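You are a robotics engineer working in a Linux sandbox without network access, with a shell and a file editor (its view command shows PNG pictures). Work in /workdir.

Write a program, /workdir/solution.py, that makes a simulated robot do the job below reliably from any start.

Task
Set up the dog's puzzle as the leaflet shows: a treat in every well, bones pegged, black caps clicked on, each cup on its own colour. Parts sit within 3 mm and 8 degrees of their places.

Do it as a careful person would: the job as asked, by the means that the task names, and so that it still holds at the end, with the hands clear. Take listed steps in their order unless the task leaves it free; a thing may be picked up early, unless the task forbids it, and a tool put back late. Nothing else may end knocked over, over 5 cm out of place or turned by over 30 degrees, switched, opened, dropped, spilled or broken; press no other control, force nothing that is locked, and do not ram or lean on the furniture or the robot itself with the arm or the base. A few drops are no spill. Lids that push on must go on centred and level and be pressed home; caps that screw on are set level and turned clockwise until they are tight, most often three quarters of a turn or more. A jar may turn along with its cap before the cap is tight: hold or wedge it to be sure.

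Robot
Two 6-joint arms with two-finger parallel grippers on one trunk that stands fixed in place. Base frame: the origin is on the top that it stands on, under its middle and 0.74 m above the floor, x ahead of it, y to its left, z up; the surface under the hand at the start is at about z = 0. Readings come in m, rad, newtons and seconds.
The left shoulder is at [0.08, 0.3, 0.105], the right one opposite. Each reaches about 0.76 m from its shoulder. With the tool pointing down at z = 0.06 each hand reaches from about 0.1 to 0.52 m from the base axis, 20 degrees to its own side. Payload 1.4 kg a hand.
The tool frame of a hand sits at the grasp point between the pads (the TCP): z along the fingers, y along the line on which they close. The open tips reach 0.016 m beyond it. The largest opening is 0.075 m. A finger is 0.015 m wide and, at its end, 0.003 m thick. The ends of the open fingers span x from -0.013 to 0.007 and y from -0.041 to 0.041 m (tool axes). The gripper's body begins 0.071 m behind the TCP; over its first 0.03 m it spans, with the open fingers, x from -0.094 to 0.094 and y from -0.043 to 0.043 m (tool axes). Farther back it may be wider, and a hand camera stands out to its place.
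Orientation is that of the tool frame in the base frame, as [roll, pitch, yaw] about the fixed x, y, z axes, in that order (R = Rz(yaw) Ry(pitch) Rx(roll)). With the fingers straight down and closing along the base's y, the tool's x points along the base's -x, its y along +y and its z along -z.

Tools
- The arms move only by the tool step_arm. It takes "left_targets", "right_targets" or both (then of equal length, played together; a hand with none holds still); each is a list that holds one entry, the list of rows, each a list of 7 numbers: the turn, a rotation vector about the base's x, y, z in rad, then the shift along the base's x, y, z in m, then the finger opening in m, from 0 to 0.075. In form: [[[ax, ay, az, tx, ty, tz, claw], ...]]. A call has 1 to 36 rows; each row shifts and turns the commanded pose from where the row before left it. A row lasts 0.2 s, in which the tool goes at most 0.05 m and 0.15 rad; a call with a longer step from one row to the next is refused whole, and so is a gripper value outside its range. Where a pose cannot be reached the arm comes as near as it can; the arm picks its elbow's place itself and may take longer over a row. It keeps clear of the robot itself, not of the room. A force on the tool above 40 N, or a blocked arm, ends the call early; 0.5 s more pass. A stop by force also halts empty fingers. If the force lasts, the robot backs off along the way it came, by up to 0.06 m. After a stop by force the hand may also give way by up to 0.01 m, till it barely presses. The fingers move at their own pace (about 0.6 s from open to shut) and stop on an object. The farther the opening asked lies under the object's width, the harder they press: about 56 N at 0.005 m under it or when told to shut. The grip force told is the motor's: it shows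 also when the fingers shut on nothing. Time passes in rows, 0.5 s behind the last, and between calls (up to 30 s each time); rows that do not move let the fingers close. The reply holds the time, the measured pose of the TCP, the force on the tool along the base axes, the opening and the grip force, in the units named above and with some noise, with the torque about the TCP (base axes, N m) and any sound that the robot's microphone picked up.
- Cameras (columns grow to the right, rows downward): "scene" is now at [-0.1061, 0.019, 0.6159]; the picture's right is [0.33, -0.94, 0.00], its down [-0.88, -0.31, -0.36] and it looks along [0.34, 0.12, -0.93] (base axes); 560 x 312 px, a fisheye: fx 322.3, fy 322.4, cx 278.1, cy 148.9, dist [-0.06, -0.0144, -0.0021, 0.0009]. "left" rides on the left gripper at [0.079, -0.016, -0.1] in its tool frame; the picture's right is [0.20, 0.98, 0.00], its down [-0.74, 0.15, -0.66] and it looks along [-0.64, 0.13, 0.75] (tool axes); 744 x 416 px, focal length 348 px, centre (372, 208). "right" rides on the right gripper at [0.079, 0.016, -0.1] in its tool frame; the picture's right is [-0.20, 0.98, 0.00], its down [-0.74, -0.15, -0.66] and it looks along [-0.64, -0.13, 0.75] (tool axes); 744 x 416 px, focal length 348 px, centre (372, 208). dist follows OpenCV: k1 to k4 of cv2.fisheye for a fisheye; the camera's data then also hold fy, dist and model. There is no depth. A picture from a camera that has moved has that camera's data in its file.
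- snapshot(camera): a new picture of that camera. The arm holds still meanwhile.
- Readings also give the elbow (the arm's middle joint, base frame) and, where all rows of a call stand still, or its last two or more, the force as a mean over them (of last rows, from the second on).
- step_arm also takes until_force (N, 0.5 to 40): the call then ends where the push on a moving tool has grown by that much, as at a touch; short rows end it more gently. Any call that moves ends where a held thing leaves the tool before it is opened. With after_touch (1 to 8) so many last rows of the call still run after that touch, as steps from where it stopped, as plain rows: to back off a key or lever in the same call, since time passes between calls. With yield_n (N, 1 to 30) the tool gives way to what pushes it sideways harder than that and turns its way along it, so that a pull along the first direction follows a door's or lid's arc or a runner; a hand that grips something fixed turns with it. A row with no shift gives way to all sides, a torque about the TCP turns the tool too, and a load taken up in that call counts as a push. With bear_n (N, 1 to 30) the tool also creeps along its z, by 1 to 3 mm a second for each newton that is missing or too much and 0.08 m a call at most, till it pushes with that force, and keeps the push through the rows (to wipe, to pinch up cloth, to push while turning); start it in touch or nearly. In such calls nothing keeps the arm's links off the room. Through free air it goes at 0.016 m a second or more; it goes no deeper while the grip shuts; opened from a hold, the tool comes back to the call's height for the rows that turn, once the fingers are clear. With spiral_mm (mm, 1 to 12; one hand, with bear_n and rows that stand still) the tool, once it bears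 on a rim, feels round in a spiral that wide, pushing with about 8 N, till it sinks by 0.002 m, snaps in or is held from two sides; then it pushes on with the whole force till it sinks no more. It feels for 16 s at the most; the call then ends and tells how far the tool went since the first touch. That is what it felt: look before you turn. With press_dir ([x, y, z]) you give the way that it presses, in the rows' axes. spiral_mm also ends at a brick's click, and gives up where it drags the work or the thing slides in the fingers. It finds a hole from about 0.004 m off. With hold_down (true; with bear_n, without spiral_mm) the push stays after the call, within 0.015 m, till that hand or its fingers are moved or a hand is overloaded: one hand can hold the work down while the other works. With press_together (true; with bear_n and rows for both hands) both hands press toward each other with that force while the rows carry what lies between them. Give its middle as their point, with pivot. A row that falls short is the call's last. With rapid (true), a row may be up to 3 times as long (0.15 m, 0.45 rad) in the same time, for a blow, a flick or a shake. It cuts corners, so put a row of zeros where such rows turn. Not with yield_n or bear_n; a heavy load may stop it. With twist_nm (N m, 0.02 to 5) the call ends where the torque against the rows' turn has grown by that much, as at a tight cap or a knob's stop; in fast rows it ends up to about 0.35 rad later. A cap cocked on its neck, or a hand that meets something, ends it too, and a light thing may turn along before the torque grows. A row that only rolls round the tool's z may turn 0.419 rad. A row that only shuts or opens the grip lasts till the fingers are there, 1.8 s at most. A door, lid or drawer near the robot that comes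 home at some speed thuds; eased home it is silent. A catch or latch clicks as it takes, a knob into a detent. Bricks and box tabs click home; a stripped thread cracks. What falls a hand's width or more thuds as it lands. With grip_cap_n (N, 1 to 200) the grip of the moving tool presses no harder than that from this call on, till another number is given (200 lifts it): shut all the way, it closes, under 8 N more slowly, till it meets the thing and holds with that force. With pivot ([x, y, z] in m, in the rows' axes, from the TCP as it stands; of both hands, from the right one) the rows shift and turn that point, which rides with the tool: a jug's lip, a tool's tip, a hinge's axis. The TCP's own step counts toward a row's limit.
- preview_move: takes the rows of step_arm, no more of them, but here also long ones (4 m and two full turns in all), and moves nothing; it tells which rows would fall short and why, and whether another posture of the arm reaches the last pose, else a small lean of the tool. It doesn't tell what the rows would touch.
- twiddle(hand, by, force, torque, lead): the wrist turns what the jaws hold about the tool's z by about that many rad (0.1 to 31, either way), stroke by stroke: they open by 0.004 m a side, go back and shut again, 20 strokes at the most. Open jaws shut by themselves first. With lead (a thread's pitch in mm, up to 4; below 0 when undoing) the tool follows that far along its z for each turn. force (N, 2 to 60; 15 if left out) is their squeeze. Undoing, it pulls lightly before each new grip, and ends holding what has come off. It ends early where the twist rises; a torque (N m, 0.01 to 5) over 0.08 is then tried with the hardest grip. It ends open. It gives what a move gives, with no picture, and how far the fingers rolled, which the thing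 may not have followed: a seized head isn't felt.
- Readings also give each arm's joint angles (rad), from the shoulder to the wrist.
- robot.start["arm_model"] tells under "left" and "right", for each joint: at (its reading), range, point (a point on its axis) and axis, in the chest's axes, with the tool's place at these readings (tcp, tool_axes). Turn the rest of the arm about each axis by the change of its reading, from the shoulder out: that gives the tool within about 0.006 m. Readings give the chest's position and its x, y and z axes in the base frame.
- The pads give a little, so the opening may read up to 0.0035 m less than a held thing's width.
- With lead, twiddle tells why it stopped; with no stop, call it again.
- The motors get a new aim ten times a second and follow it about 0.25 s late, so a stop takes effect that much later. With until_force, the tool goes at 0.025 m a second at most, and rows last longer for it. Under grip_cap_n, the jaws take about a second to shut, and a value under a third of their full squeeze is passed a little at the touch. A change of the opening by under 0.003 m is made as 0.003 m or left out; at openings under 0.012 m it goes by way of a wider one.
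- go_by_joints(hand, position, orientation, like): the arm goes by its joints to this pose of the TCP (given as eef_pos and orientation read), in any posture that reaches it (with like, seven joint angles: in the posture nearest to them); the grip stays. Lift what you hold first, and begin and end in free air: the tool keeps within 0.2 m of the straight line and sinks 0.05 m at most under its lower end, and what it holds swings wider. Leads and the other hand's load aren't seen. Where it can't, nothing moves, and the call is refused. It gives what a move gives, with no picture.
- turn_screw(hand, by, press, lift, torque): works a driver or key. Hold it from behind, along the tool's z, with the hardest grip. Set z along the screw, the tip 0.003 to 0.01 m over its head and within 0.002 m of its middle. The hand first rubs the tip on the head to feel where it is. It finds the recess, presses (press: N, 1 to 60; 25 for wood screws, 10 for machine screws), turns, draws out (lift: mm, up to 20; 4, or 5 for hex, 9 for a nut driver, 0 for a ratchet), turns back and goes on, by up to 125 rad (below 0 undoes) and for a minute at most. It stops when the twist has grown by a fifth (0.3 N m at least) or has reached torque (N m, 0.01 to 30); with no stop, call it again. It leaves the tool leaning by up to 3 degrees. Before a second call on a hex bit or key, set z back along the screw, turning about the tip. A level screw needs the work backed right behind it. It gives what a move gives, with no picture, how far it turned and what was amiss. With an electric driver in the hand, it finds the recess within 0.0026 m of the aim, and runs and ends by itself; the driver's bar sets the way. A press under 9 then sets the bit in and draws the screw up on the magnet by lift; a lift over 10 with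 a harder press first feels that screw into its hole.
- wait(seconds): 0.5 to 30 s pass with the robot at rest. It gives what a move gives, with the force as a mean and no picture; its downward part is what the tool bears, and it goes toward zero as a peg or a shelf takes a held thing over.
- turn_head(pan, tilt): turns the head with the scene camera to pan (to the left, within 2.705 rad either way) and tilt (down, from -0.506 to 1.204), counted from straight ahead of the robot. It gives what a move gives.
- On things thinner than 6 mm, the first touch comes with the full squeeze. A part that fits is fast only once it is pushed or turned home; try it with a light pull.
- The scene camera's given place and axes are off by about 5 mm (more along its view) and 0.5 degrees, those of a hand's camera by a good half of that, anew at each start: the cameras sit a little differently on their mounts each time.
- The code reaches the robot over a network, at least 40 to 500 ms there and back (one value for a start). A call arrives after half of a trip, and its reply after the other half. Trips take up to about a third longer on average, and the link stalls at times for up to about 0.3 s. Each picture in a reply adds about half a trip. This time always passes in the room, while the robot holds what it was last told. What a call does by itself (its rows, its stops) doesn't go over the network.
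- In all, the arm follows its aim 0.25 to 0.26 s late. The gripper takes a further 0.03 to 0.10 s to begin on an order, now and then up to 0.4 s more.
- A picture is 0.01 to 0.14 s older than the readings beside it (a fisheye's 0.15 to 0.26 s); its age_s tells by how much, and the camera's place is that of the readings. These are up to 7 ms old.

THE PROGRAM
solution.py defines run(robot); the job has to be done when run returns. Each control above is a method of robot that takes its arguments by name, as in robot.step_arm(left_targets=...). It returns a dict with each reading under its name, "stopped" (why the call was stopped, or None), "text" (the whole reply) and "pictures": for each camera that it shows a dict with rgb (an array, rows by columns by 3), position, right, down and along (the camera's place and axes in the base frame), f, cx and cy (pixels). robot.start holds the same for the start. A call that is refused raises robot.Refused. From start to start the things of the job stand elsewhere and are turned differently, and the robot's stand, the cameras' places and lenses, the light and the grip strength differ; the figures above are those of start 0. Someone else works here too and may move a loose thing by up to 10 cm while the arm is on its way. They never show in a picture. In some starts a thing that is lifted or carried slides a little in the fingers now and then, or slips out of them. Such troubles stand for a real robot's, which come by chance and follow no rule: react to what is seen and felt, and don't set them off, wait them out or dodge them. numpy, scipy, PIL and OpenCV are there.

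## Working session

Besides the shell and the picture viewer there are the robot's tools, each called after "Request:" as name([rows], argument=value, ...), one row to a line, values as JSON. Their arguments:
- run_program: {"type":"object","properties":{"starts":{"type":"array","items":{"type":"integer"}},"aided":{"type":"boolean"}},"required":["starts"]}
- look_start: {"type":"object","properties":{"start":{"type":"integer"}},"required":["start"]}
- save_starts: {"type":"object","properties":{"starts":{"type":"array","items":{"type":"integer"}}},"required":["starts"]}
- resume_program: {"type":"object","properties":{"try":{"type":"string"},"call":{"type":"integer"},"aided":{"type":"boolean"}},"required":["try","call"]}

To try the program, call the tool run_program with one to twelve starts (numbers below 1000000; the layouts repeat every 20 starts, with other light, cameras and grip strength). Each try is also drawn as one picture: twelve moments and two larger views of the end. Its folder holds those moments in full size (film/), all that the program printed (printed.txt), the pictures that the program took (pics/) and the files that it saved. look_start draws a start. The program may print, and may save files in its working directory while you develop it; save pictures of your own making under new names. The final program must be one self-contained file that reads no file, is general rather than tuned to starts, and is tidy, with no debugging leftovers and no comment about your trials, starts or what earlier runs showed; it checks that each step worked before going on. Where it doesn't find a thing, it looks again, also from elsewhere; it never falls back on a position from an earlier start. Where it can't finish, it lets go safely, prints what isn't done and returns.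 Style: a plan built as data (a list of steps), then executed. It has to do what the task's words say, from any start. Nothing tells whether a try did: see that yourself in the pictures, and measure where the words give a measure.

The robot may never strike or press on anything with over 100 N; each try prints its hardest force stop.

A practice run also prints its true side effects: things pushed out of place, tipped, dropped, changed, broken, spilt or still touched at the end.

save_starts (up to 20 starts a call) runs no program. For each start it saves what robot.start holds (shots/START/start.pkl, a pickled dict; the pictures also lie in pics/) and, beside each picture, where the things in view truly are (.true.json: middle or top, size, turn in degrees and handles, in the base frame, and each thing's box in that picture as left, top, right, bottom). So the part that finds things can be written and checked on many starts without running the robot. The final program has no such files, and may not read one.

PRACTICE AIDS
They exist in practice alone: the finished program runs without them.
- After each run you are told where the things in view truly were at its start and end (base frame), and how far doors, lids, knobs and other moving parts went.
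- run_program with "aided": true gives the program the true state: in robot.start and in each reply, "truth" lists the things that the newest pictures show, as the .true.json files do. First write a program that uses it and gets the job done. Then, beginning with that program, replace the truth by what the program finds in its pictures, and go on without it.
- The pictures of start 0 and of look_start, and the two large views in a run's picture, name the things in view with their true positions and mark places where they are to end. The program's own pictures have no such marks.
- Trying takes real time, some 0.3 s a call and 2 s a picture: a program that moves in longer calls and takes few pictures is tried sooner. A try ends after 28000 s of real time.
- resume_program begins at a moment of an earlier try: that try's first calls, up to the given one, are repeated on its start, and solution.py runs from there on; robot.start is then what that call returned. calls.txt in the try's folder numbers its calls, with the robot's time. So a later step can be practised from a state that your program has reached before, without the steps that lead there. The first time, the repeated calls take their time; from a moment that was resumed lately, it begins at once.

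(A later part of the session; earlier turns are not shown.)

```bash
cd /workdir && cat src/d_survey.py src/e_room.py
```

```text
# ------------------------------------------------------------------------------ looking around

CELL = 0.002
MAP_X, MAP_Y = np.arange(0.66, -0.07, -CELL), np.arange(0.9, -0.9, -CELL)
MAP = np.stack([*np.meshgrid(MAP_X, MAP_Y, indexing="ij"), np.zeros((len(MAP_X), len(MAP_Y)))], -1)
BALL = unit(np.array([p for p in product((-1, 0, 1), repeat=3) if any(p)], float))


def map_point(column, row, height=0.0):
    return np.array([MAP_X[0] - CELL * row, MAP_Y[0] - CELL * column, height])


def map_cell(point):
    """The row and the column of a point."""
    return tuple(np.clip(np.round(([MAP_X[0], MAP_Y[0]] - point[:2]) / CELL).astype(int), 0, np.array(MAP.shape[:2]) - 1))


def disc(cells):
    return cv2.getStructuringElement(cv2.MORPH_ELLIPSE, (cells, cells))


def smooth(image, metres):
    return cv2.GaussianBlur(image, (0, 0), metres / CELL)


def opened(mask, cells):
    return cv2.morphologyEx(np.uint8(mask), cv2.MORPH_OPEN, disc(cells)) > 0


def grown(mask, cells):
    return cv2.dilate(np.uint8(mask), disc(cells)) > 0


def blobs(mask):
    """The connected parts of a mask as arrays of (column, row), the largest first."""
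    _, labels = cv2.connectedComponents(np.uint8(mask))
    rows, columns = np.nonzero(labels)
    order = np.argsort(labels[rows, columns], kind="stable")
    cuts = np.flatnonzero(np.diff(labels[rows, columns][order])) + 1
    parts = np.split(np.stack([columns, rows], 1)[order], cuts)
    return sorted((part for part in parts if len(part)), key=len, reverse=True)


def from_above(view, height):
    """The picture laid out on a level plane, and which cells of that map the view shows."""
    pixels = view.project(MAP + Z * height)
    ahead = (MAP + Z * height - view.pose[0]) @ view.pose[1][:, 2] > 0.02
    return sample(view.rgb, pixels), view.shows(pixels, border=1) & ahead


def hide_arm(view, hand, q):
    pose, points, _ = links(hand, q)
    base, shoulder, elbow, wrist, palm, _ = points
    bend = elbow + 0.06 * unit(np.cross(np.cross(wrist - elbow, shoulder - elbow), -(wrist - elbow)))
    for a, b in [(base * [1, 1, 0], shoulder), (shoulder, elbow), (elbow, bend), (bend, wrist), (wrist, palm),
                 (palm, carry(pose, [-0.044, 0, -0.09]))]:
        for part in np.linspace(0, 0.75, 4):
            view.hide(np.vstack([a + (b - a) * t + 0.05 * BALL for t in (part, part + 0.25)]))
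    view.hide(carry(pose, list(product((-0.1, 0.11), (-0.055, 0.055), (-0.13, -0.06)))))
    view.hide(carry(pose, [*product((-0.06, 0.02), (-0.07, 0.07), [-0.06]), *product((-0.02, 0.02), (-0.055, 0.055), [0.03])]))


def level_pose(pose, height):
    return np.append(pose[0][:2], height), about_z(heading(pose[1][:, 0]))


def turned_in_view(view, pose, shift, roll=0.0):
    """The pose at which a thing shows shifted by some pixels, and rolled about the line of sight."""
    sight = pose[0] - view.pose[0]
    target = view.on_plane(view.project(pose[0]) + shift, pose[0][2]) - view.pose[0]
    rotation = swing(sight, target) @ turn(roll * unit(sight))
    return view.pose[0] + rotation @ sight, rotation @ pose[1]


def find_board(view):
    """The board's rough pose and the colours of its rings, or None."""
    rgb, seen = from_above(view, BOARD_TOP)
    blue = blobs(opened(seen & (likeness(to_hsv(rgb), "blue") > 0.5), 3))
    if not blue or len(blue[0]) * CELL**2 < 1.5 * BOARD_HALF.prod():
        return None
    corners = np.array([map_point(*c, BOARD_TOP) for c in cv2.boxPoints(cv2.minAreaRect(np.float32(blue[0])))])
    short = min(corners[1] - corners[0], corners[2] - corners[1], key=norm)
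    annulus = np.vstack([r * level(np.arange(16) * np.pi / 8) for r in (0.017, 0.022)])
    options = []
    for yaw in (heading(short), heading(-short)):
        pose = corners.mean(0), about_z(yaw)
        hsv = sample(view.hsv, view.project(carry(pose, np.array(RINGS)[:, None] + annulus)))
        match = np.array([likeness(hsv, colour).mean(1) for colour in CUP_COLOURS])
        order = max(permutations(range(4)), key=lambda p: match[p, range(4)].sum())
        options.append((match[order, range(4)].sum(), pose, [CUP_COLOURS[i] for i in order]))
    return max(options, key=lambda option: option[0])[1:]


def fit_board(view, outline, pose, information, span, rolls=(0.0,)):
    """Fits the board, which may show up to span pixels off."""
    options = []
    for roll in rolls:
        shifts, scores = search_shifts(view, outline, turned_in_view(view, pose, 0, roll), span, max(2.0, span / 24))
        options.append((scores.max(), turned_in_view(view, pose, shifts[scores.argmax()], roll)))
    start = max(options, key=lambda option: option[0])[1]
    reaches = (12, 8, 5, 3, 2, 2) if view.fisheye is None else (4, 3, 2, 2)
    return fit_outline([view], outline, start, information, reaches, prior=pose)


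def filled(cells):
    """The mask of the hull of some map cells."""
    return cv2.fillConvexPoly(np.zeros(MAP.shape[:2], np.uint8), cv2.convexHull(np.int32(cells)), 1) > 0


def within(box, points, margin=0.0):
    """Which points lie over a box (pose, half sizes)."""
    return (np.abs(carry(inverse(box[0]), points))[..., :2] < box[1][:2] + margin).all(-1)


def board_box(board):
    return shifted(board, -Z * BOARD_TOP / 2), np.append(BOARD_HALF, BOARD_TOP / 2)


class Table:
    """What stays on the table: the mat, the leaflet and other clutter, read from head camera views."""
    CLUTTER_HEIGHT, LEAFLET_LEAN = 0.1, 0.38
    MAT_SLACK = 0.003       # a fingertip may graze the mat's edge

    def __init__(self, views, board):
        rgb, seen = from_above(views[0], MAT_TOP / 2)
        for view in views[1:]:
            other, also = from_above(view, MAT_TOP / 2)
            rgb, seen = np.where(seen[..., None], rgb, other), seen | also
        hsv = to_hsv(smooth(rgb, 0.002))
        wood, grey, white = (seen & (likeness(hsv, colour) > 0.5) for colour in ("wood", "mat", "white"))
        self.top = filled(np.vstack([b for b in blobs(opened(wood, 9)) if len(b) > 6000]))
        trunk = TRUNK.distances(MAP.reshape(-1, 3) + Z * 0.03, floor=-1)
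        self.trunk = trunk.reshape(seen.shape) < 0.007
        self.mat = self.fit_mat(grown(opened(grey, 7), 5) & grown(opened(wood, 5), 5) & ~grown(self.trunk, 15), board)
        logs = np.log(smooth(rgb, 0.002) + 12)
        grain = np.abs(logs - smooth(logs, 0.008))
        tint = np.abs((logs - smooth(logs, 0.008)) @ [1, -1, 0])
        odd = (np.abs((hsv[..., 0] - np.median(hsv[wood, 0]) + 180) % 360 - 180) > 7.5) | (hsv[..., 1] < 0.16)
        odd |= (grain[..., 1] > 0.13) | (smooth(tint, 0.003) > 0.035)
        odd &= seen & ~within(self.mat, MAP, 0.004) & ~grown(self.trunk, 15)
        free = views[0].seen_from(views[0].pose)
        for kind, pose, score in spot_large_parts(free, self.top, self.mat, CUPS.values(), False):
            if score > (0.6 if kind.shape.colour == "yellow" else 0.45):
                free.hide(carry(pose, kind.shape.corners), margin=2)
        odd &= from_above(free, MAT_TOP / 2)[1] | ~from_above(views[0], MAT_TOP / 2)[1]
        self.boxes = [(self.mat[0], self.mat[1] - [self.MAT_SLACK, self.MAT_SLACK, 0])]
        self.columns, self.clutter = [], np.zeros_like(seen)
        for cells in blobs(binary_fill_holes(opened(smooth(np.float32(odd), 0.007) > 0.5, 19))):
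            if len(cells) * CELL**2 > 0.005:
                mask = np.zeros_like(seen)
                mask[cells[:, 1], cells[:, 0]] = True
                self.clutter |= mask
                paper = MAP[opened(mask & white & odd & within(self.mat, MAP * Y + X * self.mat[0][0][0]), 3)] + Z * MAT_TOP / 2
                if len(paper) < len(cells) / 2 or not self.add_leaflet(paper, views[0].pose[0]):
                    self.add_heap(mask)

    @staticmethod
    def fit_mat(border, board):
        """The rectangle round the board whose sides pass through most of the border cells."""
        local, options = carry(inverse(board), MAP[border]), []
        for yaw in np.arange(-0.3, 0.3, 0.004):
            sides, votes = [], 0
            for axis, sign in product((0, 1), (-1, 1)):
                counts, bounds = np.histogram(sign * local @ about_z(yaw)[:, axis], np.arange(BOARD_HALF[axis], 0.55, CELL))
                counts = np.convolve(counts, [1, 2, 2, 2, 1], "same")
                sides.append(sign * (bounds[counts.argmax()] + CELL / 2))
                votes += counts.max()
            options.append((votes, yaw, np.reshape(sides, (2, 2))))
        _, yaw, sides = max(options, key=lambda option: option[0])
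        axes = board[1] @ about_z(yaw)
        return (board[0] * [1, 1, 0] + axes[:, :2] @ sides.mean(1), axes), np.append(np.ptp(sides, axis=1) / 2, MAT_TOP)

    def add_leaflet(self, points, eye):
        """Takes a wide white patch behind the mat for the leaflet, which leans back. Tells whether it did."""
        near = np.percentile(carry(inverse(self.mat[0]), points)[:, 0], 1)
        foot = chain(self.mat[0], (X * near, about_y(self.LEAFLET_LEAN)))
        points, eye = carry(inverse(foot), points), carry(inverse(foot), eye)
        across = (eye + (points - eye) * eye[0] / (eye[0] - points[:, :1]))[:, 1]
        left, right = np.percentile(across, [0.3, 99.7])
        if near < 0.1 or right - left < 0.2:
            return False
        half = np.array([0.08, (right - left) / 2 + 0.004, 0.3])
        self.boxes.append(((carry(foot, [half[0] - 0.003, (left + right) / 2, 0.9 * half[2]]), foot[1]), half))
        return True

    def add_heap(self, mask):
        """Something of unknown shape, taken to be highest in its middle. Its fringe may be just shadow."""
        depth = cv2.distanceTransform(np.uint8(mask), cv2.DIST_L2, 3)[::8, ::8] * CELL
        for point, inward in zip(MAP[::8, ::8][depth > 0.005], depth[depth > 0.005]):
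            self.columns.append([*point[:2], 0.011, min(0.025 + 2.2 * inward, self.CLUTTER_HEIGHT), inward > 0.025])

    def heights(self, point, board, margin=0.0):
        """The heights of the surfaces that may lie under a point known to within the margin."""
        found = []
        for box, height in ((board_box(board), BOARD_TOP), (self.mat, MAT_TOP)):
            if within(box, point, margin):
                found.append(height)
            if within(box, point, -margin):
                return found
        return found + [0.0]


def standing_out(channel, size, radius, spare=1):
    """By how much each spot of a map exceeds its surroundings all round, but for some spare directions."""
    steps = np.round(level(np.arange(12) * np.pi / 6)[:, :2] * radius / CELL).astype(int)
    around = np.array([np.roll(blurred, step, (0, 1)) for blurred in [smooth(channel, 0.003)] for step in steps])
    return np.maximum(smooth(channel, size) - np.sort(around, axis=0)[-1 - spare], 0)


def spot_small_parts(view, allowed):
    """Treats by their red core or pale body, caps as dark spots, pegs as orange ones: (kind, point, score)."""
    rgb, seen = from_above(view, 0.024)
    red, green, blue = np.log(np.moveaxis(rgb, -1, 0) + 12)
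    middle, wide = to_hsv(smooth(rgb, 0.003)), to_hsv(smooth(rgb, 0.006))
    pale = np.minimum(green, green - 2 * (0.4 - red + blue))
    core = standing_out(red - green, 0.002, 0.01) * likeness(wide, "warm")
    body = standing_out(pale, 0.005, 0.023) * likeness(wide, "warm")
    orange = standing_out(red - (green + blue) / 2, 0.005, 0.022, 2) * likeness(middle, "orange")
    evidence = {TREAT: core / 0.2 + body / 0.5 - np.maximum(orange - 0.3, 0) * 8,
                CAP: standing_out(-np.maximum.reduce([red, green, blue]), 0.005, 0.025) * likeness(middle, "black") / 0.5,
                PEG: orange / 0.45}
    for kind, score in evidence.items():
        peaks = (score >= cv2.dilate(score, disc(15))) & (score > 0.12) & allowed & ~grown(~seen, 7)
        for row, column in np.argwhere(peaks):
            yield kind, map_point(column, row, 0.024), np.tanh(score[row, column])


def attitudes(kind, fallen):
    """Ways in which a part may rest on a level surface."""
    if not kind.round:
        return [about_z(a) @ about_y(flip) for a in np.arange(24) * np.pi / 12 for flip in (0, np.pi)[:1 + fallen]]
    sides = [lying(kind, a) for a in np.arange(6 if kind.reversible else 12) * np.pi / 6]
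    return [np.eye(3)] + (sides + [about_y(np.pi)][kind.reversible:] if fallen else [])


def seeds(cells, area):
    """The middle of a patch and, if it is larger than one part, points spread over it."""
    found = [cells.mean(0)]
    for _ in range(min(int(1.5 * len(cells) * CELL**2 / area), 8) if len(cells) * CELL**2 > area else 0):
        far = cells[norm(cells[:, None] - np.array(found)).min(1).argmax()]
        found.append(cells[norm(cells - far) * CELL < 0.8 * np.sqrt(area)].mean(0))
    return [map_point(*seed, MAT_TOP) for seed in found]


def spot_large_parts(view, allowed, mat, kinds, fallen):
    """Cups and bones, by their outline at patches of their colour: (kind, pose, score)."""
    rgb, seen = from_above(view, 0.024)
    hsv = to_hsv(rgb)
    on_mat = hsv[within(mat, MAP) & seen, 2]
    pale = min(1.4 * np.median(on_mat), 0.85) if len(on_mat) > 1000 else 0.55
    for kind in kinds:
        coloured = (likeness(hsv, kind.shape.colour) > 0.5) & (hsv[..., 2] > pale * (kind is BONE))
        for cells in blobs(opened(allowed & seen & coloured, 9))[:5]:
            for centre in seeds(cells, 0.007 if kind is BONE else 0.0035):
                span, options = norm(view.project(centre + 0.026 * X) - view.project(centre)), []
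                for axes in attitudes(kind, fallen):
                    pose = resting(kind, centre, axes)
                    shifts, scores = search_shifts(view, kind.shape, pose, span, span / 8)
                    position = view.on_plane(view.project(pose[0]) + shifts[scores.argmax()], pose[0][2])
                    options.append((kind, (position, axes), scores.max()))
                for _, pose, _ in sorted(options, key=lambda option: -option[2])[:3]:
                    pose = fit_outline([view], kind.shape, pose, spread(0.01, 0.01, 0.001, 0.01, 0.01, 0.2), (4, 3, 2)).pose
                    options.append((kind, pose, search_shifts(view, kind.shape, pose, 0)[1][0]))
                yield max(options, key=lambda option: option[2])


def overlap(a, b):
    """Whether two parts are too near each other to be both there."""
    return norm((a.pose[0] - b.pose[0])[:2]) < 0.4 * (a.kind.width + b.kind.width) + 0.024 * (a.kind is b.kind is BONE)


def spot_parts(view, kinds, table, board, seated, untouched):
    """Everything in a view that may be a loose part. Once parts have been handled, they may have fallen anywhere."""
    allowed = ~grown(~table.top, 25) & ~table.trunk & grown(~table.clutter, 19)
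    if untouched:
        allowed &= ~within(board_box(board), MAP, -0.004)
    found = [(kind, (point - Z * 0.004, np.eye(3)), score) for kind, point, score in spot_small_parts(view, allowed) if kind in kinds]
    found += spot_large_parts(view, allowed & ~table.clutter, table.mat,
                              [kind for kind in (BONE, *CUPS.values()) if kind in kinds], not untouched)
    fringe, parts = grown(table.clutter, 9), []
    for kind, pose, score in sorted(found, key=lambda spot: -spot[2]):
        pixel = view.project(pose[0])
        ground = max(table.heights(pose[0], board)[0], MAT_TOP * within(table.mat, pose[0], 0.015))
        part = Part(kind, (view.on_plane(pixel, resting(kind, Z * ground, pose[1])[0][2]), pose[1]), score)
        if ground == BOARD_TOP and kind in (TREAT, CAP) or fringe[map_cell(view.on_plane(pixel, MAT_TOP / 2))] and kind not in CUPS.values():
            part.score *= 0.4
        is_ring = kind not in (TREAT, PEG) and norm(carry(board, RINGS) - view.on_plane(pixel, BOARD_TOP)).min() < RING_RADIUS
        if not is_ring and not any(overlap(part, other) for other in parts if other.kind is kind):
            parts.append(part)
    free = view.seen_from(view.pose)
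    for part in seated:
        free.hide(carry(part.pose, part.kind.shape.corners), margin=1)
    parts = [part for part in parts if free.shows(view.project(part.pose[0]), border=1)]
    for kind in (*CUPS.values(), PEG, BONE, TREAT, CAP):
        missing = KIT[kind] - sum(part.kind is kind for part in seated)
        for part in sorted((part for part in parts if part.kind is kind), key=lambda part: -part.score):
            if not free.shows(view.project(part.pose[0]), border=1):
                part.score *= 0.3
            elif missing <= 0:
                part.score = 0.4 + (part.score - 0.4) * (0.1 if part.score > 0.4 else 1)
            elif part.score > 0.45:
                missing -= 1
                free.hide(carry(part.pose, kind.shape.corners), margin=1)
    return [part for part in parts if part.score > 0.15]


# --------------------------------------------------------------------------------- looking closely

def in_sight(view, points):
    """Which points a hand camera sees well enough to make out a part."""
    return view.shows(view.project(points), border=25) & (norm(points - view.pose[0]) < 0.35)


def refined(view, kind, pose, loose=0.0):
    """Fits a resting part; a loose one may lie higher or lower, and lean more."""
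    lean = 0.03 + 0.3 * loose
    prior = spread(0.01, 0.01, 0.001 + 0.004 * loose, lean, lean, 0.2)
    fit = fit_outline([view], kind.shape, pose, prior, (5, 3, 2, 2))
    axes = axes_along(fit.pose[1][:, 2]) if kind.round else fit.pose[1]
    return Part(kind, (fit.pose[0], axes), fit.score * min(1, fit.count / 40))


def measure(view, guess, span, table, board):
    """The best fit of a part that lies within span of the guess, in any way in which it may rest."""
    kind, centre = guess.kind, guess.pose[0]
    pixel, reach = view.project(centre), span * view.focal[0] / norm(centre - view.pose[0])

    def placed(axes, ground):
        height = resting(kind, Z * ground, axes)[0][2]
        shifts, scores = search_shifts(view, kind.shape, (view.on_plane(pixel, height), axes), reach, max(2.5, reach / 12))
        return scores.max(), (view.on_plane(pixel + shifts[scores.argmax()], height), axes)

    def fitted(pose, loose):
        part = refined(view, kind, pose, loose)
        lowest = carry(part.pose, kind.shape.corners)[:, 2].min()
        afloat = min(abs(lowest - height) for height in table.heights(part.pose[0], board, 0.005 + kind.width * loose))
        part.score -= 0.08 * loose + 0.15 * (afloat > 0.004)
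        return part

    def best_of(ways, count, loose):
        options = sorted((placed(axes, ground) for axes, ground in ways), key=lambda option: -option[0])
        return [fitted(pose, loose) for _, pose in options[:count]]

    grounds = table.heights(centre, board, span + kind.width / 2)
    parts = best_of(product(attitudes(kind, True), grounds), 7, 0.0)
    if guess.doubt < 0.004:
        parts += best_of([(guess.pose[1], carry(guess.pose, kind.shape.corners)[:, 2].min())], 1, float(guess.tilt > 0.1))
    if len(grounds) > 1 or grounds[0] == BOARD_TOP:
        base = np.eye(3) if kind.round else max(parts, key=lambda part: part.score).pose[1]
        leaning = [turn(level(a) * lean) @ base for a in np.arange(8) * np.pi / 4 for lean in ((0.25, 0.5) if kind.round else (0.12, 0.25))]
        parts += best_of(product(leaning, grounds), 5, 1.0)
    log('   options', *['%.2f t%d z%d' % (p.score, np.degrees(p.tilt), p.pose[0][2] * 1000) for p in parts])  #D
    return max(parts, key=lambda part: part.score)


def well_is_filled(view, seat, rim):
    """Whether a well shows the warm colour of a treat's top, which may lie in deep shade."""
    points = carry(seat, np.vstack([r * level(np.arange(16) * np.pi / 8) for r in (0.002, 0.004, 0.006, 0.008)]) + Z * TREAT.half)
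    rays = view.pose[0] - points
    mouth = points + rays * (rim - points[:, 2:]) / rays[:, 2:]
    pixels = view.project(points[norm((mouth - seat[0])[:, :2]) < WELL_RADIUS - 0.002])
    pixels = pixels[view.shows(pixels)]
    if len(pixels) < 8:
        return False
    red, _, blue = sample(view.rgb, pixels).T + 6
    log('   well', len(pixels), np.percentile(red / blue, [10, 25, 50, 90]).round(2).tolist(), int(red.mean()))  #D
    return np.percentile(red / blue, 25) > 1.3


def measure_held(view, mount, part):
    """The fit of a held part in the tool's frame. It is taken to have slid only where that fits clearly better."""
    view = view.seen_from(mount)
    shifts, scores = search_shifts(view, part.kind.shape, part.pose, 30)
    slid = view.pose[1][:, :2] @ shifts[(scores * (1 - norm(shifts) / 150)).argmax()] * norm(part.pose[0] - mount[0]) / view.focal[0]
    near, far = (fit_outline([view], part.kind.shape, shifted(part.pose, shift), spread(0.002, 0.0005, 0.0015, 0.04, 0.1, 0.06),
                             (6, 4, 3, 2, 2), prior=part.pose) for shift in (0, slid))
    fit = far if far.score > near.score + 0.08 else near
    return Part(part.kind, fit.pose, fit.score)
# ------------------------------------------------------------------------------- keeping clear

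def strewn(corners, spacing):
    """Points along a chain of corners."""
    corners = np.array(corners, float)
    return np.vstack([np.linspace(a, b, int(norm(b - a) / spacing) + 2) for a, b in zip(corners, corners[1:])])


SHADOW_ROOM = 0.004     # the least room that is reckoned round a thing which may not be there
FAR_TIP, FAR_KINK = BACK_TIP * [0, 1, 1] - X * 0.0079, BACK_KINK * [0, 1, 1] - X * 0.029
FINGER_POINTS = np.vstack([strewn(edge, 0.008) for edge in (
    [PAD_ROOT_NEAR, PAD_TIP_NEAR, PAD_TIP_FAR, PAD_ROOT_FAR],
    [BACK_HEEL, BACK_ROOT, BACK_KINK, BACK_TIP, FAR_TIP, FAR_KINK, BACK_ROOT - X * 0.058, BACK_HEEL - X * 0.065],
    [(BACK_TIP + FAR_TIP) / 2, (BACK_KINK + FAR_KINK) / 2, BACK_ROOT - X * 0.03])])
BODY_POINTS = np.array([*product(np.linspace(-0.094, 0.01, 6), np.linspace(-0.06, 0.06, 6), [-0.071]),
                        *product((-0.096, -0.044, 0.012), (-0.06, 0.0, 0.06), [-0.1]),
                        *product((0.062, 0.096), (-0.032, 0.0, 0.032), (-0.087, -0.122)),
                        *product((-0.09, 0.03), (-0.04, 0.04), (-0.16, -0.2))])


def hand_points(gap):
    return np.vstack([on_finger(FINGER_POINTS, 1, gap), on_finger(FINGER_POINTS, -1, gap), BODY_POINTS])


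def to_segment(points, a, b):
    along = np.clip((points - a) @ (b - a) / ((b - a) @ (b - a)), 0, 1)
    return norm(points - a - along[..., None] * (b - a))


def outside(*excesses):
    """Distance to a solid from how far a point lies beyond each of its bounds; below 0 inside."""
    return np.sqrt(sum(np.maximum(e, 0) ** 2 for e in excesses)) + np.minimum(np.maximum.reduce(excesses), 0)


@dataclass
class Room:
    """What stands in the way: columns (as of a part), boxes (pose, half sizes) and rods (a, b, radius)."""
    columns: np.ndarray
    boxes: list
    rods: list

    def distances(self, points, floor=0.0, reach=0.04):
        """How far each point is from the nearest thing; columns beyond the reach may be left out."""
        nearest = points[:, 2] - floor
        for pose, half in self.boxes:
            nearest = np.minimum(nearest, outside(*(np.abs(carry(inverse(pose), points)) - half).T))
        for a, b, radius in self.rods:
            nearest = np.minimum(nearest, to_segment(points, a, b) - radius)
        radii = reach + self.columns[:, 2:3]
        near = self.columns[((self.columns[:, :2] + radii > points[:, :2].min(0))
                             & (self.columns[:, :2] - radii < points[:, :2].max(0))).all(1)]
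        low = points[:, 2] < near[:, 3].max(initial=-1) + reach
        if low.any():
            x, y, z = points[low].T[:, :, None]
            gaps = outside(np.hypot(x - near[:, 0], y - near[:, 1]) - near[:, 2], z - near[:, 3])
            gaps = np.where(near[:, 4], gaps, np.maximum(gaps, SHADOW_ROOM))
            nearest[low] = np.minimum(nearest[low], gaps.min(1))
        return nearest


TRUNK = Room(np.array([[0, 0, 0.048, 0.048, True]] + [[*arm_base(hand)[:2], 0.03, 0.1, True] for hand in SIDE]),
             [((arm_base(hand) * [1, 1, 0], np.eye(3)), np.array([0.033, 0.102, 0.054])) for hand in SIDE],
             [(np.array([0.016, 0.0, 0.05]), np.array([-0.192, 0.0, 0.5]), 0.024)]
             + [(arm_base(hand) + Z * 0.02, arm_base(hand) + Z * 0.03, 0.04) for hand in SIDE])
SHELL_POINTS = {hand: np.array([*product(np.linspace(-0.091, 0, 7), np.linspace(-0.061, 0.061, 5), (-0.06, -0.1)),
                                *product((0.074, 0.091), np.array([-0.03, -0.018, -0.007]) * side, (-0.105, -0.133)),
                                *product((-0.088, -0.035), (-0.04, 0.04), (-0.13, -0.16, -0.2))]) for hand, side in SIDE.items()}


def room_to_spare(room, arm, q, points):
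    """The distances from points of the tool to the room and the trunk."""
    points = carry(arm.calibration.tool(q), points)
    return np.minimum(room.distances(points), TRUNK.distances(points, floor=-1))


def room_to_itself(hand, q, gap):
    """How far the hand is from where the robot, which goes by its readings, keeps it clear of itself."""
    pose, (base, shoulder, elbow, *_), axes = links(hand, q)
    points = carry(pose, np.vstack([on_finger(FINGER_POINTS, 1, gap), on_finger(FINGER_POINTS, -1, gap), SHELL_POINTS[hand]]))
    inner = 0.019 * np.cross(axes[1], unit(elbow - shoulder))
    return min(TRUNK.distances(points, floor=-1).min() - 0.006,
               to_segment(points, shoulder + inner, elbow + inner).min() - 0.034,
               norm(points - (0.35 * base + 0.65 * shoulder + Z * 0.0245)).min() - 0.048)
```

```bash
cd /workdir && cat src/f_moves.py; sed -n 1,250p src/g_job.py
```

```text
# --------------------------------------------------------------------------- grasps and routes

FINGER_PLAY = 0.012
RISE = 0.04     # how far the hand lifts a part before it travels
HOVER = 0.012   # how far above the board's fittings a part arrives


class Grasps:
    """The ways to grip a kind: tool poses in the part's frame, by grasp and by spin round its axis."""

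    def __init__(self, kind):
        options = []
        for pitch in np.radians(range(-170, 181, 10) if kind.round else range(-20, 41, 10)):
            axes = tool_axes(0, pitch)
            drop = max(axes[2] @ (PAD - corner) for corner in (PAD_TIP_NEAR, PAD_TIP_FAR))
            height, width = (kind.floor + drop, kind.width) if abs(pitch) < 1.7 else kind.waist
            options.append((Z * height - axes @ PAD, axes, width, 0.4 * min(abs(pitch - 0.15), 1.0) ** 2))
        for side, (short, cost) in product((1, -1) if kind in (TREAT, CAP) else (), ((0.0, 0.2), (0.007, 0.6))):
            axes = about_x(side * np.pi / 2)
            options.append((-axes @ (PAD + Z * short), axes, 2 * kind.half, cost))
        points, axes, widths, costs = map(np.array, zip(*options))
        spins = np.array([about_z(a) for a in np.arange(24) * np.pi / 12])
        self.points, self.axes = np.einsum("sij,gj->gsi", spins, points), spins @ axes[:, None]
        self.widths, self.costs = widths, costs
        if not kind.round:
            self.points, self.axes = self.points.reshape(-1, 1, 3), self.axes.reshape(-1, 1, 3, 3)
            self.widths, self.costs = widths.repeat(24), costs.repeat(24)


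GRASPS = {kind: Grasps(kind) for kind in KIT}


def backed_off(tool, distance):
    """The tool pose moved away from a part, halfway between straight up and back along the fingers."""
    return shifted(tool, unit(Z - tool[1][:, 2]) * distance)


def tightness(spare, least, enough):
    """Grows from 0 toward 1 as the room to spare shrinks, and is inf below the least."""
    return np.where(spare < least, np.inf, np.maximum(1 - spare / enough, 0) ** 2)


def crowding(arm, room, tool, gap, rise):
    """How tight the room is for the open hand at a pose and on its way there."""
    points, cost = hand_points(gap), 0.0
    is_finger = points[:, 2] > -0.03
    for pose in (tool, shifted(tool, Z * 0.005), backed_off(tool, RISE / 2), backed_off(tool, RISE), shifted(tool, Z * rise)):
        q = arm.joints(pose)
        if q is None:
            return np.inf
        spare = room_to_spare(room, arm, q, points)
        cost = max(cost, tightness(spare[is_finger].min(), 0.0015, 0.0015 if pose is tool else 0.008) * 4
                   + tightness(spare[~is_finger].min(), SHADOW_ROOM, 0.022) * 2.5
                   + tightness(room_to_itself(arm.hand, q, gap), 0.008, 0.025) * 4)
        if cost == np.inf:
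            break
    return cost


class Station:
    """A pose at which a part is to be taken or let go, and what each grasp costs there.

    A cost is only a lower bound until tool() has checked the room for that grasp.
    """
    SOFT_MARGINS = np.array([0.3, 0.3, 0.5, 0.25, 0.3, 0.35])

    def __init__(self, kind, pose, room, floor=0.0, rest=None, step=None):
        self.grasps, self.pose, self.room, self.floor, self.rest, self.step = GRASPS[kind], pose, room, floor, rest, step
        self.rise = step.entry - step.fall + HOVER if step else RISE
        self.tables, self.tools = {}, {}

    def table(self, arm):
        """By grasp and spin, the arm's strain and its sum with the nearness of the floor; by grasp, the cost."""
        if arm not in self.tables:
            points, axes = carry(self.pose, self.grasps.points), self.pose[1] @ self.grasps.axes
            lean, most = np.arccos(np.clip(-axes[..., 2, 2], -1, 1)), self.step.lean if self.step else 1.1
            strains, upright = np.full(lean.shape, np.inf), lean < most
            points, axes, lean = points[upright], axes[upright], lean[upright]
            strains[upright] = 0.5 * lean**2 + (lean / most) ** 4 + 6 * axes[:, 2, 1] ** 2 + self.strain(arm, points, axes)
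            bounds = strains.copy()
            bounds[upright] += tightness(points[:, 2] + (axes[:, 2] @ BODY_POINTS.T).min(1) - self.floor, SHADOW_ROOM, 0.022) * 2.5
            self.tables[arm] = strains, bounds, bounds.min(1)
        return self.tables[arm]

    def strain(self, arm, points, axes):
        """How awkward tool poses are for an arm, at the part and above it. It likes to stay as it is."""
        values, cost = arm.calibration.values, 0.0
        for up in (0, self.rise):
            q = solve_joints(arm.hand, (points + Z * up - values[Calibration.STAND], axes)) - values[Calibration.ZERO]
            cost += tightness(joint_margins(q), 0.09, self.SOFT_MARGINS).sum(1) + 0.04 * np.nan_to_num(q[:, 5]) ** 2
            cost += 3 * sum(np.abs(q - refused).max(1) < 0.25 for refused in arm.refused)
        if norm(arm.pose[0] - self.pose[0]) < 0.08:
            cost -= 0.4 * (np.einsum("nij,ij", axes, arm.pose[1]) > 1 + 2 * np.cos(0.3))
        return cost

    def costs(self, arm):
        return self.table(arm)[2]

    def tool(self, arm, grasp):
        """The tool pose of a grasp at its best spin."""
        if (arm, grasp) not in self.tools:
            (strains, bounds, costs), best = self.table(arm), (np.inf, None)
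            for spin in np.argsort(bounds[grasp]):
                if bounds[grasp, spin] >= best[0]:
                    break
                tool = chain(self.pose, (self.grasps.points[grasp, spin], self.grasps.axes[grasp, spin]))
                cost = strains[grasp, spin] + crowding(arm, self.room, tool, self.grasps.widths[grasp] + FINGER_PLAY, self.rise)
                best = min(best, (max(cost, bounds[grasp, spin]), tool), key=lambda option: option[0])
            costs[grasp], self.tools[arm, grasp] = best
        return self.tools[arm, grasp]


@dataclass
class Move:
    """Taking a part at one station and letting it go at another."""
    arm: Arm
    grasp: int
    source: Station
    goal: Station

    @property
    def take(self):
        return self.source.tool(self.arm, self.grasp)

    @property
    def leave(self):
        return self.goal.tool(self.arm, self.grasp)

    @property
    def width(self):
        return self.source.grasps.widths[self.grasp]

    @property
    def cost(self):
        if self.take is None or self.leave is None:
            return np.inf
        return (self.source.costs(self.arm) + self.source.grasps.costs + self.goal.costs(self.arm))[self.grasp]


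def likeliest_way(arms, sources, goal, stopovers):
    """The moves to the goal that are cheapest as far as is known: their cost, their tolls, and the moves.

    A stopover is a station to let go at, the station at which the part then rests, and a toll.
    """
    def costs(stations):
        return np.array([[station.costs(arm) for arm in arms] for station in stations])

    leaves, takes, tolls = zip((goal, goal, 0.0), *stopovers)
    leaving, taking = costs(leaves), costs(takes) + goal.grasps.costs
    to_go = leaving[0]
    for _ in range(3):
        after = np.append(0.0, (tolls + (taking + to_go).min((1, 2)))[1:])
        to_go = (leaving + after[:, None, None]).min(0)
    least, toll, moves = (costs(sources) + goal.grasps.costs + to_go).min(), 0.0, []
    while least < np.inf and not (moves and moves[-1].goal is goal):
        totals = costs(sources) + goal.grasps.costs + to_go
        source, arm, grasp = np.unravel_index(totals.argmin(), totals.shape)
        stop = (leaving[:, arm, grasp] + after).argmin()
        moves.append(Move(arms[arm], grasp, sources[source], leaves[stop]))
        sources, toll = [takes[stop]], toll + tolls[stop]
    return least, toll, moves


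def best_way(arms, sources, goal, stopovers=()):
    """The cost and the moves of a cheap way to the goal for which there is room."""
    best = np.inf, []
    for tried in range(600):
        least, cost, moves = likeliest_way(arms, sources, goal, stopovers)
        if least >= best[0] - 0.005 * tried:
            break
        for move in moves:
            cost += move.cost if cost < best[0] else np.inf
        best = min(best, (cost, moves), key=lambda way: way[0])
    log('  way %.2f after %d' % (best[0], tried), [(m.arm.hand[0], int(m.grasp), np.int32(m.goal.pose[0][:2] * 1000).tolist()) for m in best[1]])  #D
    return best


def tucked(arm, bearing, radius=0.27, height=0.2, lean=0.33):
    """The joints with the hand drawn in and up; the bearing counts outward from straight ahead."""
    yaw = bearing * SIDE[arm.hand]
    return arm.joints((arm_base(arm.hand) * [1, 1, 0] + level(yaw) * radius + Z * height, tool_axes(yaw, lean)))


def ways_out(arm, q):
    """Chains of stops that lead up and away from a posture."""
    position, axes = arm.calibration.tool(q)
    across = level(heading(position - arm_base(arm.hand)) - np.pi / 2)
    raised = (arm.joints((position + Z * 0.05, turn(across * lean) @ axes), 0.05) for lean in np.arange(0, 0.7, 0.1))
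    raised = [stop for stop in raised if stop is not None][:1]
    bearing = max(-q[0], -1.4)
    tucks = [tucked(arm, bearing), tucked(arm, bearing, 0.35, 0.23, 0.7)]
    return [[], raised] + [way + [tuck] for tuck in tucks if tuck is not None for way in ([], raised)]


def route(arm, goal, room):
    """The stops of a short way to the goal's joints that keeps the hand and what it holds well clear."""
    def spare(q):
        return min(room_to_spare(room, arm, q, points).min(), room_to_itself(arm.hand, q, gap) - 0.004)

    def leg(a, b):
        key = a.tobytes() + b.tobytes()
        if key not in legs:
            length = np.abs(a - b) @ [0.3, 0.3, 0.3, 0.2, 0.15, 0.08]
            spares = np.array([spare(q) for q in np.linspace(a, b, int(length / 0.02) + 3)[1:]])
            legs[key] = length + 0.03 + 0.5 * tightness(spares, least, 0.03).sum()
        return legs[key]

    def cost(stops):
        return sum(map(leg, [arm.q] + stops, stops))

    gap = max(arm.gap, arm.opening)
    points = hand_points(gap)
    if arm.held:
        corners = arm.held.kind.shape.corners
        points = np.vstack([points, carry(arm.held.pose, corners[::len(corners) // 60])])
    legs, least = {}, min(0.008, spare(arm.q) - 0.002, spare(goal) - 0.002)
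    best = [goal]
    if cost(best) > 0.25:
        best = min((out + back[::-1] + [goal] for out in ways_out(arm, arm.q) for back in ways_out(arm, goal)), key=cost)
    if cost(best) == np.inf:
        arm.refused.append(goal)
        raise NoWay(f"the {arm.hand} arm has no free way")
    return best


# ------------------------------------------------------------------------------------ the plan

@dataclass(eq=False)
class Step:
    """One part and its seat, which is given in the board's frame."""
    name: str
    kind: Kind
    seat: np.ndarray
    entry: float            # how far above its seat the part meets the board or what is on it
    lean: float             # how far the hand may lean as it puts the part in
    push: float = 0.0       # N to bring it home
    fall: float = 0.0       # how far it sinks by itself when it is let go
    sunk: float = 0.0       # how much of its height is then out of sight
    bone: "Step" = None     # the bone that it goes on or through
    snapped: bool = False
    done: bool = False


def make_plan(ring_colours):
    """The leaflet's steps, in its order."""
    wells = sorted([(well, 0.0) for well in BONE_WELLS] + [(ring, COLLAR_HEIGHT) for ring in RINGS], key=lambda w: (-w[0][0], w[0][1]))
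    treats = [Step(f"treat {i}", TREAT, well - Z * 0.012, entry=0.021 + rim, lean=1.15, fall=0.018 + rim)
              for i, (well, rim) in enumerate(wells, 1)]
    bones = [Step(f"bone {i}", BONE, post + Z * 0.012, entry=POST_HEIGHT, lean=0.55, push=4.0) for i, post in enumerate(POSTS, 1)]
    caps = [Step(f"cap {i}", CAP, post + Z * 0.034, entry=0.011, lean=0.45, push=20.0, bone=bone)
            for i, (post, bone) in enumerate(zip(POSTS, bones), 1)]
    pegs = [Step(f"peg {i}", PEG, hole + Z * 0.0075, entry=0.0185, lean=0.8, push=4.0, sunk=0.018, bone=bone)
            for i, (hole, bone) in enumerate(zip(PEG_HOLES, bones), 1)]
    cups = [Step(f"{colour} cup", CUPS[colour], RINGS[ring_colours.index(colour)] + Z * 0.021, entry=COLLAR_HEIGHT,
                 lean=0.55, push=3.0, sunk=0.005) for colour in CUP_COLOURS]
    return treats + bones + caps + pegs + cups


# ------------------------------------------------------------------------------------- the job

class Job:
    PARKED = np.array([-2.4, 0.35, 0.95, 1.35, np.pi / 2, 0.0])     # joints: behind the head camera's view
    ACROSS = np.array([0.45, 0.03, 1.45, 1.34, np.pi / 2, 0.0])     # joints: off what a parked arm hides
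    SURE = 0.4                      # the score of a fit that can be trusted
    ATTEMPTS = 10

    def __init__(self, robot):
        self.robot = robot
        self.arms = [Arm(robot, hand) for hand in SIDE]
        self.board = self.outline = self.table = self.head = None
        self.plan, self.loose, self.calibrated = [], [], []
        self.refuted = []           # spots where a close look found nothing
        self.stuck = []             # parts that the hands couldn't get at
        self.move = None            # the move for which a part was last taken
        self.stale = True           # whether things may have moved since the last survey

    # What is where

    def seat(self, step, board=None):
        return chain(board or self.board, (step.seat, np.eye(3)))

    def seated(self):
        return [Part(step.kind, self.seat(step), doubt=0.0) for step in self.plan if step.done]

    def room(self, *without):
        fixtures = [(post, POST_RADIUS, POST_HEIGHT) for post in POSTS] + [(ring, COLLAR_RADIUS, COLLAR_HEIGHT) for ring in RINGS]
        columns = [[*carry(self.board, foot)[:2], radius, BOARD_TOP + height, True] for foot, radius, height in fixtures]
        others = [part for part in self.loose if part.score > 0.3 and not any(overlap(part, other) for other in without)]
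        for part in self.seated() + others:
            columns += part.columns()
        return Room(np.array(columns + self.table.columns), self.table.boxes + [board_box(self.board)], [])

    def likely(self, kind):
        return [part for part in self.loose if part.kind is kind and part.score > self.SURE]

    def head_view(self, posture):
        for arm in sorted(self.arms, key=lambda arm: -arm.q[0]):
            self.park(arm, posture)
        self.robot.wait(seconds=0.5)
        view = View(self.robot.snapshot(camera="scene")["pictures"]["scene"], self.head)
        for arm in self.arms:
            hide_arm(view, arm.hand, arm.q)
        return view

    def survey(self, thorough=False):
        """Finds the board and the loose parts with the head camera; parts that it may have missed are kept."""
        if self.table is None:
            self.robot.turn_head(pan=0.0, tilt=1.05)
        views = [self.head_view(posture) for posture in (self.ACROSS, self.PARKED)[not thorough:]][::-1]
        if self.table is None:
            self.learn_table(views)
            views = [view.seen_from(self.head) for view in views]
        else:
            self.find_board_again(views[0])
        spots = [part for view in views for part in self.spot(view, KIT)]
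        spots += [Part(part.kind, part.pose, min(part.score, 0.45), max(part.doubt, 0.005)) for part in self.loose
                  if part.doubt < 0.006 or not any(view.shows(view.project(part.pose[0]), 12) for view in views)]
        self.loose, self.stale = [], False
        for part in sorted(spots, key=lambda part: -part.score):
            if not any(overlap(part, other) for other in self.loose if other.kind is part.kind):
                self.loose.append(part)
        keep('survey', views[0], self.loose, self)  #D

    def learn_table(self, views):
        found = find_board(views[0])
        if found is None:
            raise Trouble("the board is not in view")
        self.outline = board_outline(found[1])
        fit = fit_board(views[0], self.outline, found[0], spread(0.02, 0.02, 0.006, 0.009, 0.009, 0.1), 10, (-0.04, 0, 0.04))
        self.board = level_pose(fit.pose, BOARD_TOP)
        self.head = camera_seen(views[0], fit, self.board)[0]
        self.table = Table([view.seen_from(self.head) for view in views], self.board)
        self.plan = make_plan(found[1])
        log('board', self.board[0] * 1000, np.degrees(heading(self.board[1][:, 0])), fit.score)  #D

    def find_board_again(self, view):
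        """Follows the board if it has been shifted."""
        view, prior = self.without_parts(view), spread(0.05, 0.05, 0.0005, 0.003, 0.003, 0.2)
        here = fit_board(view, self.outline, self.board, prior, 4)
        if here.score < self.SURE:
            there = fit_board(view, self.outline, self.board, prior, 64, np.arange(-0.4, 0.41, 0.05))
            here = max(here, there, key=lambda fit: fit.score)
        d = difference(here.pose, self.board); log(' board again %.2f' % here.score, d[:3] * 1000, np.degrees(d[3:]))  #D
        if here.score > self.SURE and norm(carry(here.pose, POSTS + RINGS) - carry(self.board, POSTS + RINGS)).max() > 0.003:
            self.board = level_pose(here.pose, BOARD_TOP)

    def spot(self, view, kinds):
        """The parts that a view may show; a spot where a close look found nothing counts for less."""
        parts = spot_parts(view, kinds, self.table, self.board, self.seated(), untouched=self.move is None)
        for part in parts:
            part.score *= 0.5 ** sum(overlap(part, other) and part.kind is other.kind for other in self.refuted)
        return parts

    def search(self, kinds):
        """Looks over the table with the hand cameras, first at doubtful spots, till no part of these kinds is missing."""
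        def missing():
            return [kind for kind in kinds if len(self.likely(kind)) < sum(step.kind is kind and not step.done for step in self.plan)]

        def doubtful(parts):
            known = self.seated() + [part for part in self.loose if part.score > 0.5 or part.doubt < 0.006] + tried
            return sorted((part for part in parts if part.kind in missing() and part.score > 0.2
                           and not any(overlap(part, other) for other in known + self.likely(part.kind))),
                          key=lambda part: -part.score)

        tried, grid = [], MAP[::20, ::20][(self.table.top & ~self.table.trunk & ~self.table.clutter)[::20, ::20]]
        grid = grid[(np.minimum(*(norm(grid - arm_base(hand)) for hand in SIDE)) < 0.58) & (grid[:, 0] > 0)]
        targets = np.vstack([part.pose[0] for part in doubtful(self.loose)[:2]] + sorted(grid, key=lambda point: norm(point - self.board[0])))
        while len(targets) and missing():
            target, targets = targets[0], targets[1:]
            with suppress(NoWay):
                view = self.face(target, 0.22).look()
                spots = [part for part in self.spot(view, missing()) + self.loose if in_sight(view, part.pose[0])]
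                keep('survey', view, spots, self)  #D
                for _ in range(5):
                    for spot in doubtful(spots)[:1]:
                        tried.append(spot)
                        part = measure(view, spot, 0.015, self.table, self.board)
                        log('  search', spot.kind.name, '%.2f %.2f' % (spot.score, part.score), part.pose[0] * 1000)  #D
                        if part.score > self.SURE and not any(overlap(part, other) for other in self.likely(part.kind)):
                            part.doubt = 0.005
                            self.loose = [other for other in self.loose if not overlap(part, other)] + [part]
                targets = targets[~in_sight(view, targets)]

    # Getting about

    def travel(self, arm, goal):
        """Takes an arm by a free way to a pose or to joint angles."""
        q = arm.joints(goal) if isinstance(goal, tuple) else goal
        if q is None:
            raise NoWay(f"a pose is out of the {arm.hand} arm's reach")
        arm.sweep(route(arm, q, self.room()))

    def park(self, arm, posture=PARKED):
        if np.abs(posture - arm.q).max() < 0.06:
            return
        if self.table is None:
            arm.sweep([tucked(arm, -arm.q[0]), posture])
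        else:
            self.travel(arm, posture)

    def use(self, arm):
        """Gets the other arm out of the way, and this one calibrated."""
        for other in self.arms:
            if other is not arm:
                self.park(other)
        if arm not in self.calibrated:
            self.calibrate(arm)
            self.calibrated.append(arm)

    def viewpoints(self, arm, target, distances):
        """Postures from which the hand camera looks at a point: (joints, distance)."""
        room, points = self.room(), hand_points(FULL_GAP)
        eye, camera_axes = arm.calibration.mount
        for yaw, lean in product(np.arange(-1.5, 1.6, 0.375), np.arange(-0.2, 0.9, 0.2)):
            axes = tool_axes(heading(target - arm_base(arm.hand)) + yaw, lean)
            for distance in distances:
                pose = target - axes @ (eye + camera_axes @ unit(Z - 0.2 * Y) * distance), axes
                q = arm.joints(pose, 0.15)
                if q is not None and q[0] < 1.9 and pose[0][2] > 0.12 and min(
                        room_to_spare(room, arm, q, points).min(), room_to_itself(arm.hand, q, FULL_GAP)) > 0.04:
                    yield q, distance
                    break

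    def face(self, target, least=0.17):
        """Takes a hand camera to where it sees a point well. Gives that arm."""
        options = [(distance + 0.02 * abs(q[5]) + 0.2 * norm(target - arm_base(arm.hand)), arm, q)
                   for arm in self.arms for q, distance in self.viewpoints(arm, target, np.arange(least, 0.42, 0.02))]
        for _, arm, q in sorted(options, key=lambda option: option[0])[:5]:
            self.use(arm)
            arm.opening = FULL_GAP
            with suppress(NoWay):
                self.travel(arm, q)
                return arm
        raise NoWay("no hand camera gets near enough")

    def calibrate(self, arm):
        """Looks at the board from the postures that tell most about the arm."""
        calibration = arm.calibration
        options = list(self.viewpoints(arm, self.board[0], np.arange(0.22, 0.6, 0.04)))

        def gain(option):
            slopes, noise = calibration.slopes(option[0]), calibration.SCATTER * (1 + (option[1] / 0.3) ** 4)
            return np.linalg.slogdet(noise + slopes @ np.linalg.solve(calibration.information, slopes.T))[1] \
                - np.linalg.slogdet(noise)[1]

        for attempt in range(14):
            seen = len(calibration.sightings)
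            if seen == 7 or not options:
                break
            option = max(options, key=gain if seen else lambda option: -option[1])
            options = [other for other in options if other is not option]
            arm.opening = (FULL_GAP, 0.03)[attempt % 2]
            self.travel(arm, option[0])
            view = arm.look()
            arm.fit_mount(view)
            view.pose = chain(arm.pose, calibration.mount)
            fit = fit_board(self.without_parts(view), self.outline, self.board, spread(*[0.03] * 3, *[0.1] * 3),
                            72 if seen < 2 else 30, np.arange(-0.09, 0.1, 0.03))
            if fit.score > 0.35:
                calibration.sightings.append((arm.q, *camera_seen(view, fit, self.board)))
                calibration.update()
            log(' calib', arm.hand, '%.2f' % fit.score, difference(fit.pose, self.board)[:3] * 1000)  #D
        if len(calibration.sightings) < 4:
            raise Trouble(f"the {arm.hand} camera doesn't make out the board")

    def without_parts(self, view, but=None):
        """The view with the seated parts masked; for a look at one of them, only those that stand higher."""
        view = view.seen_from(view.pose)
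        for step in self.plan:
            if step.done and step is not but and step.kind not in (TREAT, BONE if but else None):
                view.hide(carry(self.seat(step), step.kind.shape.corners), margin=3)
        return view
```

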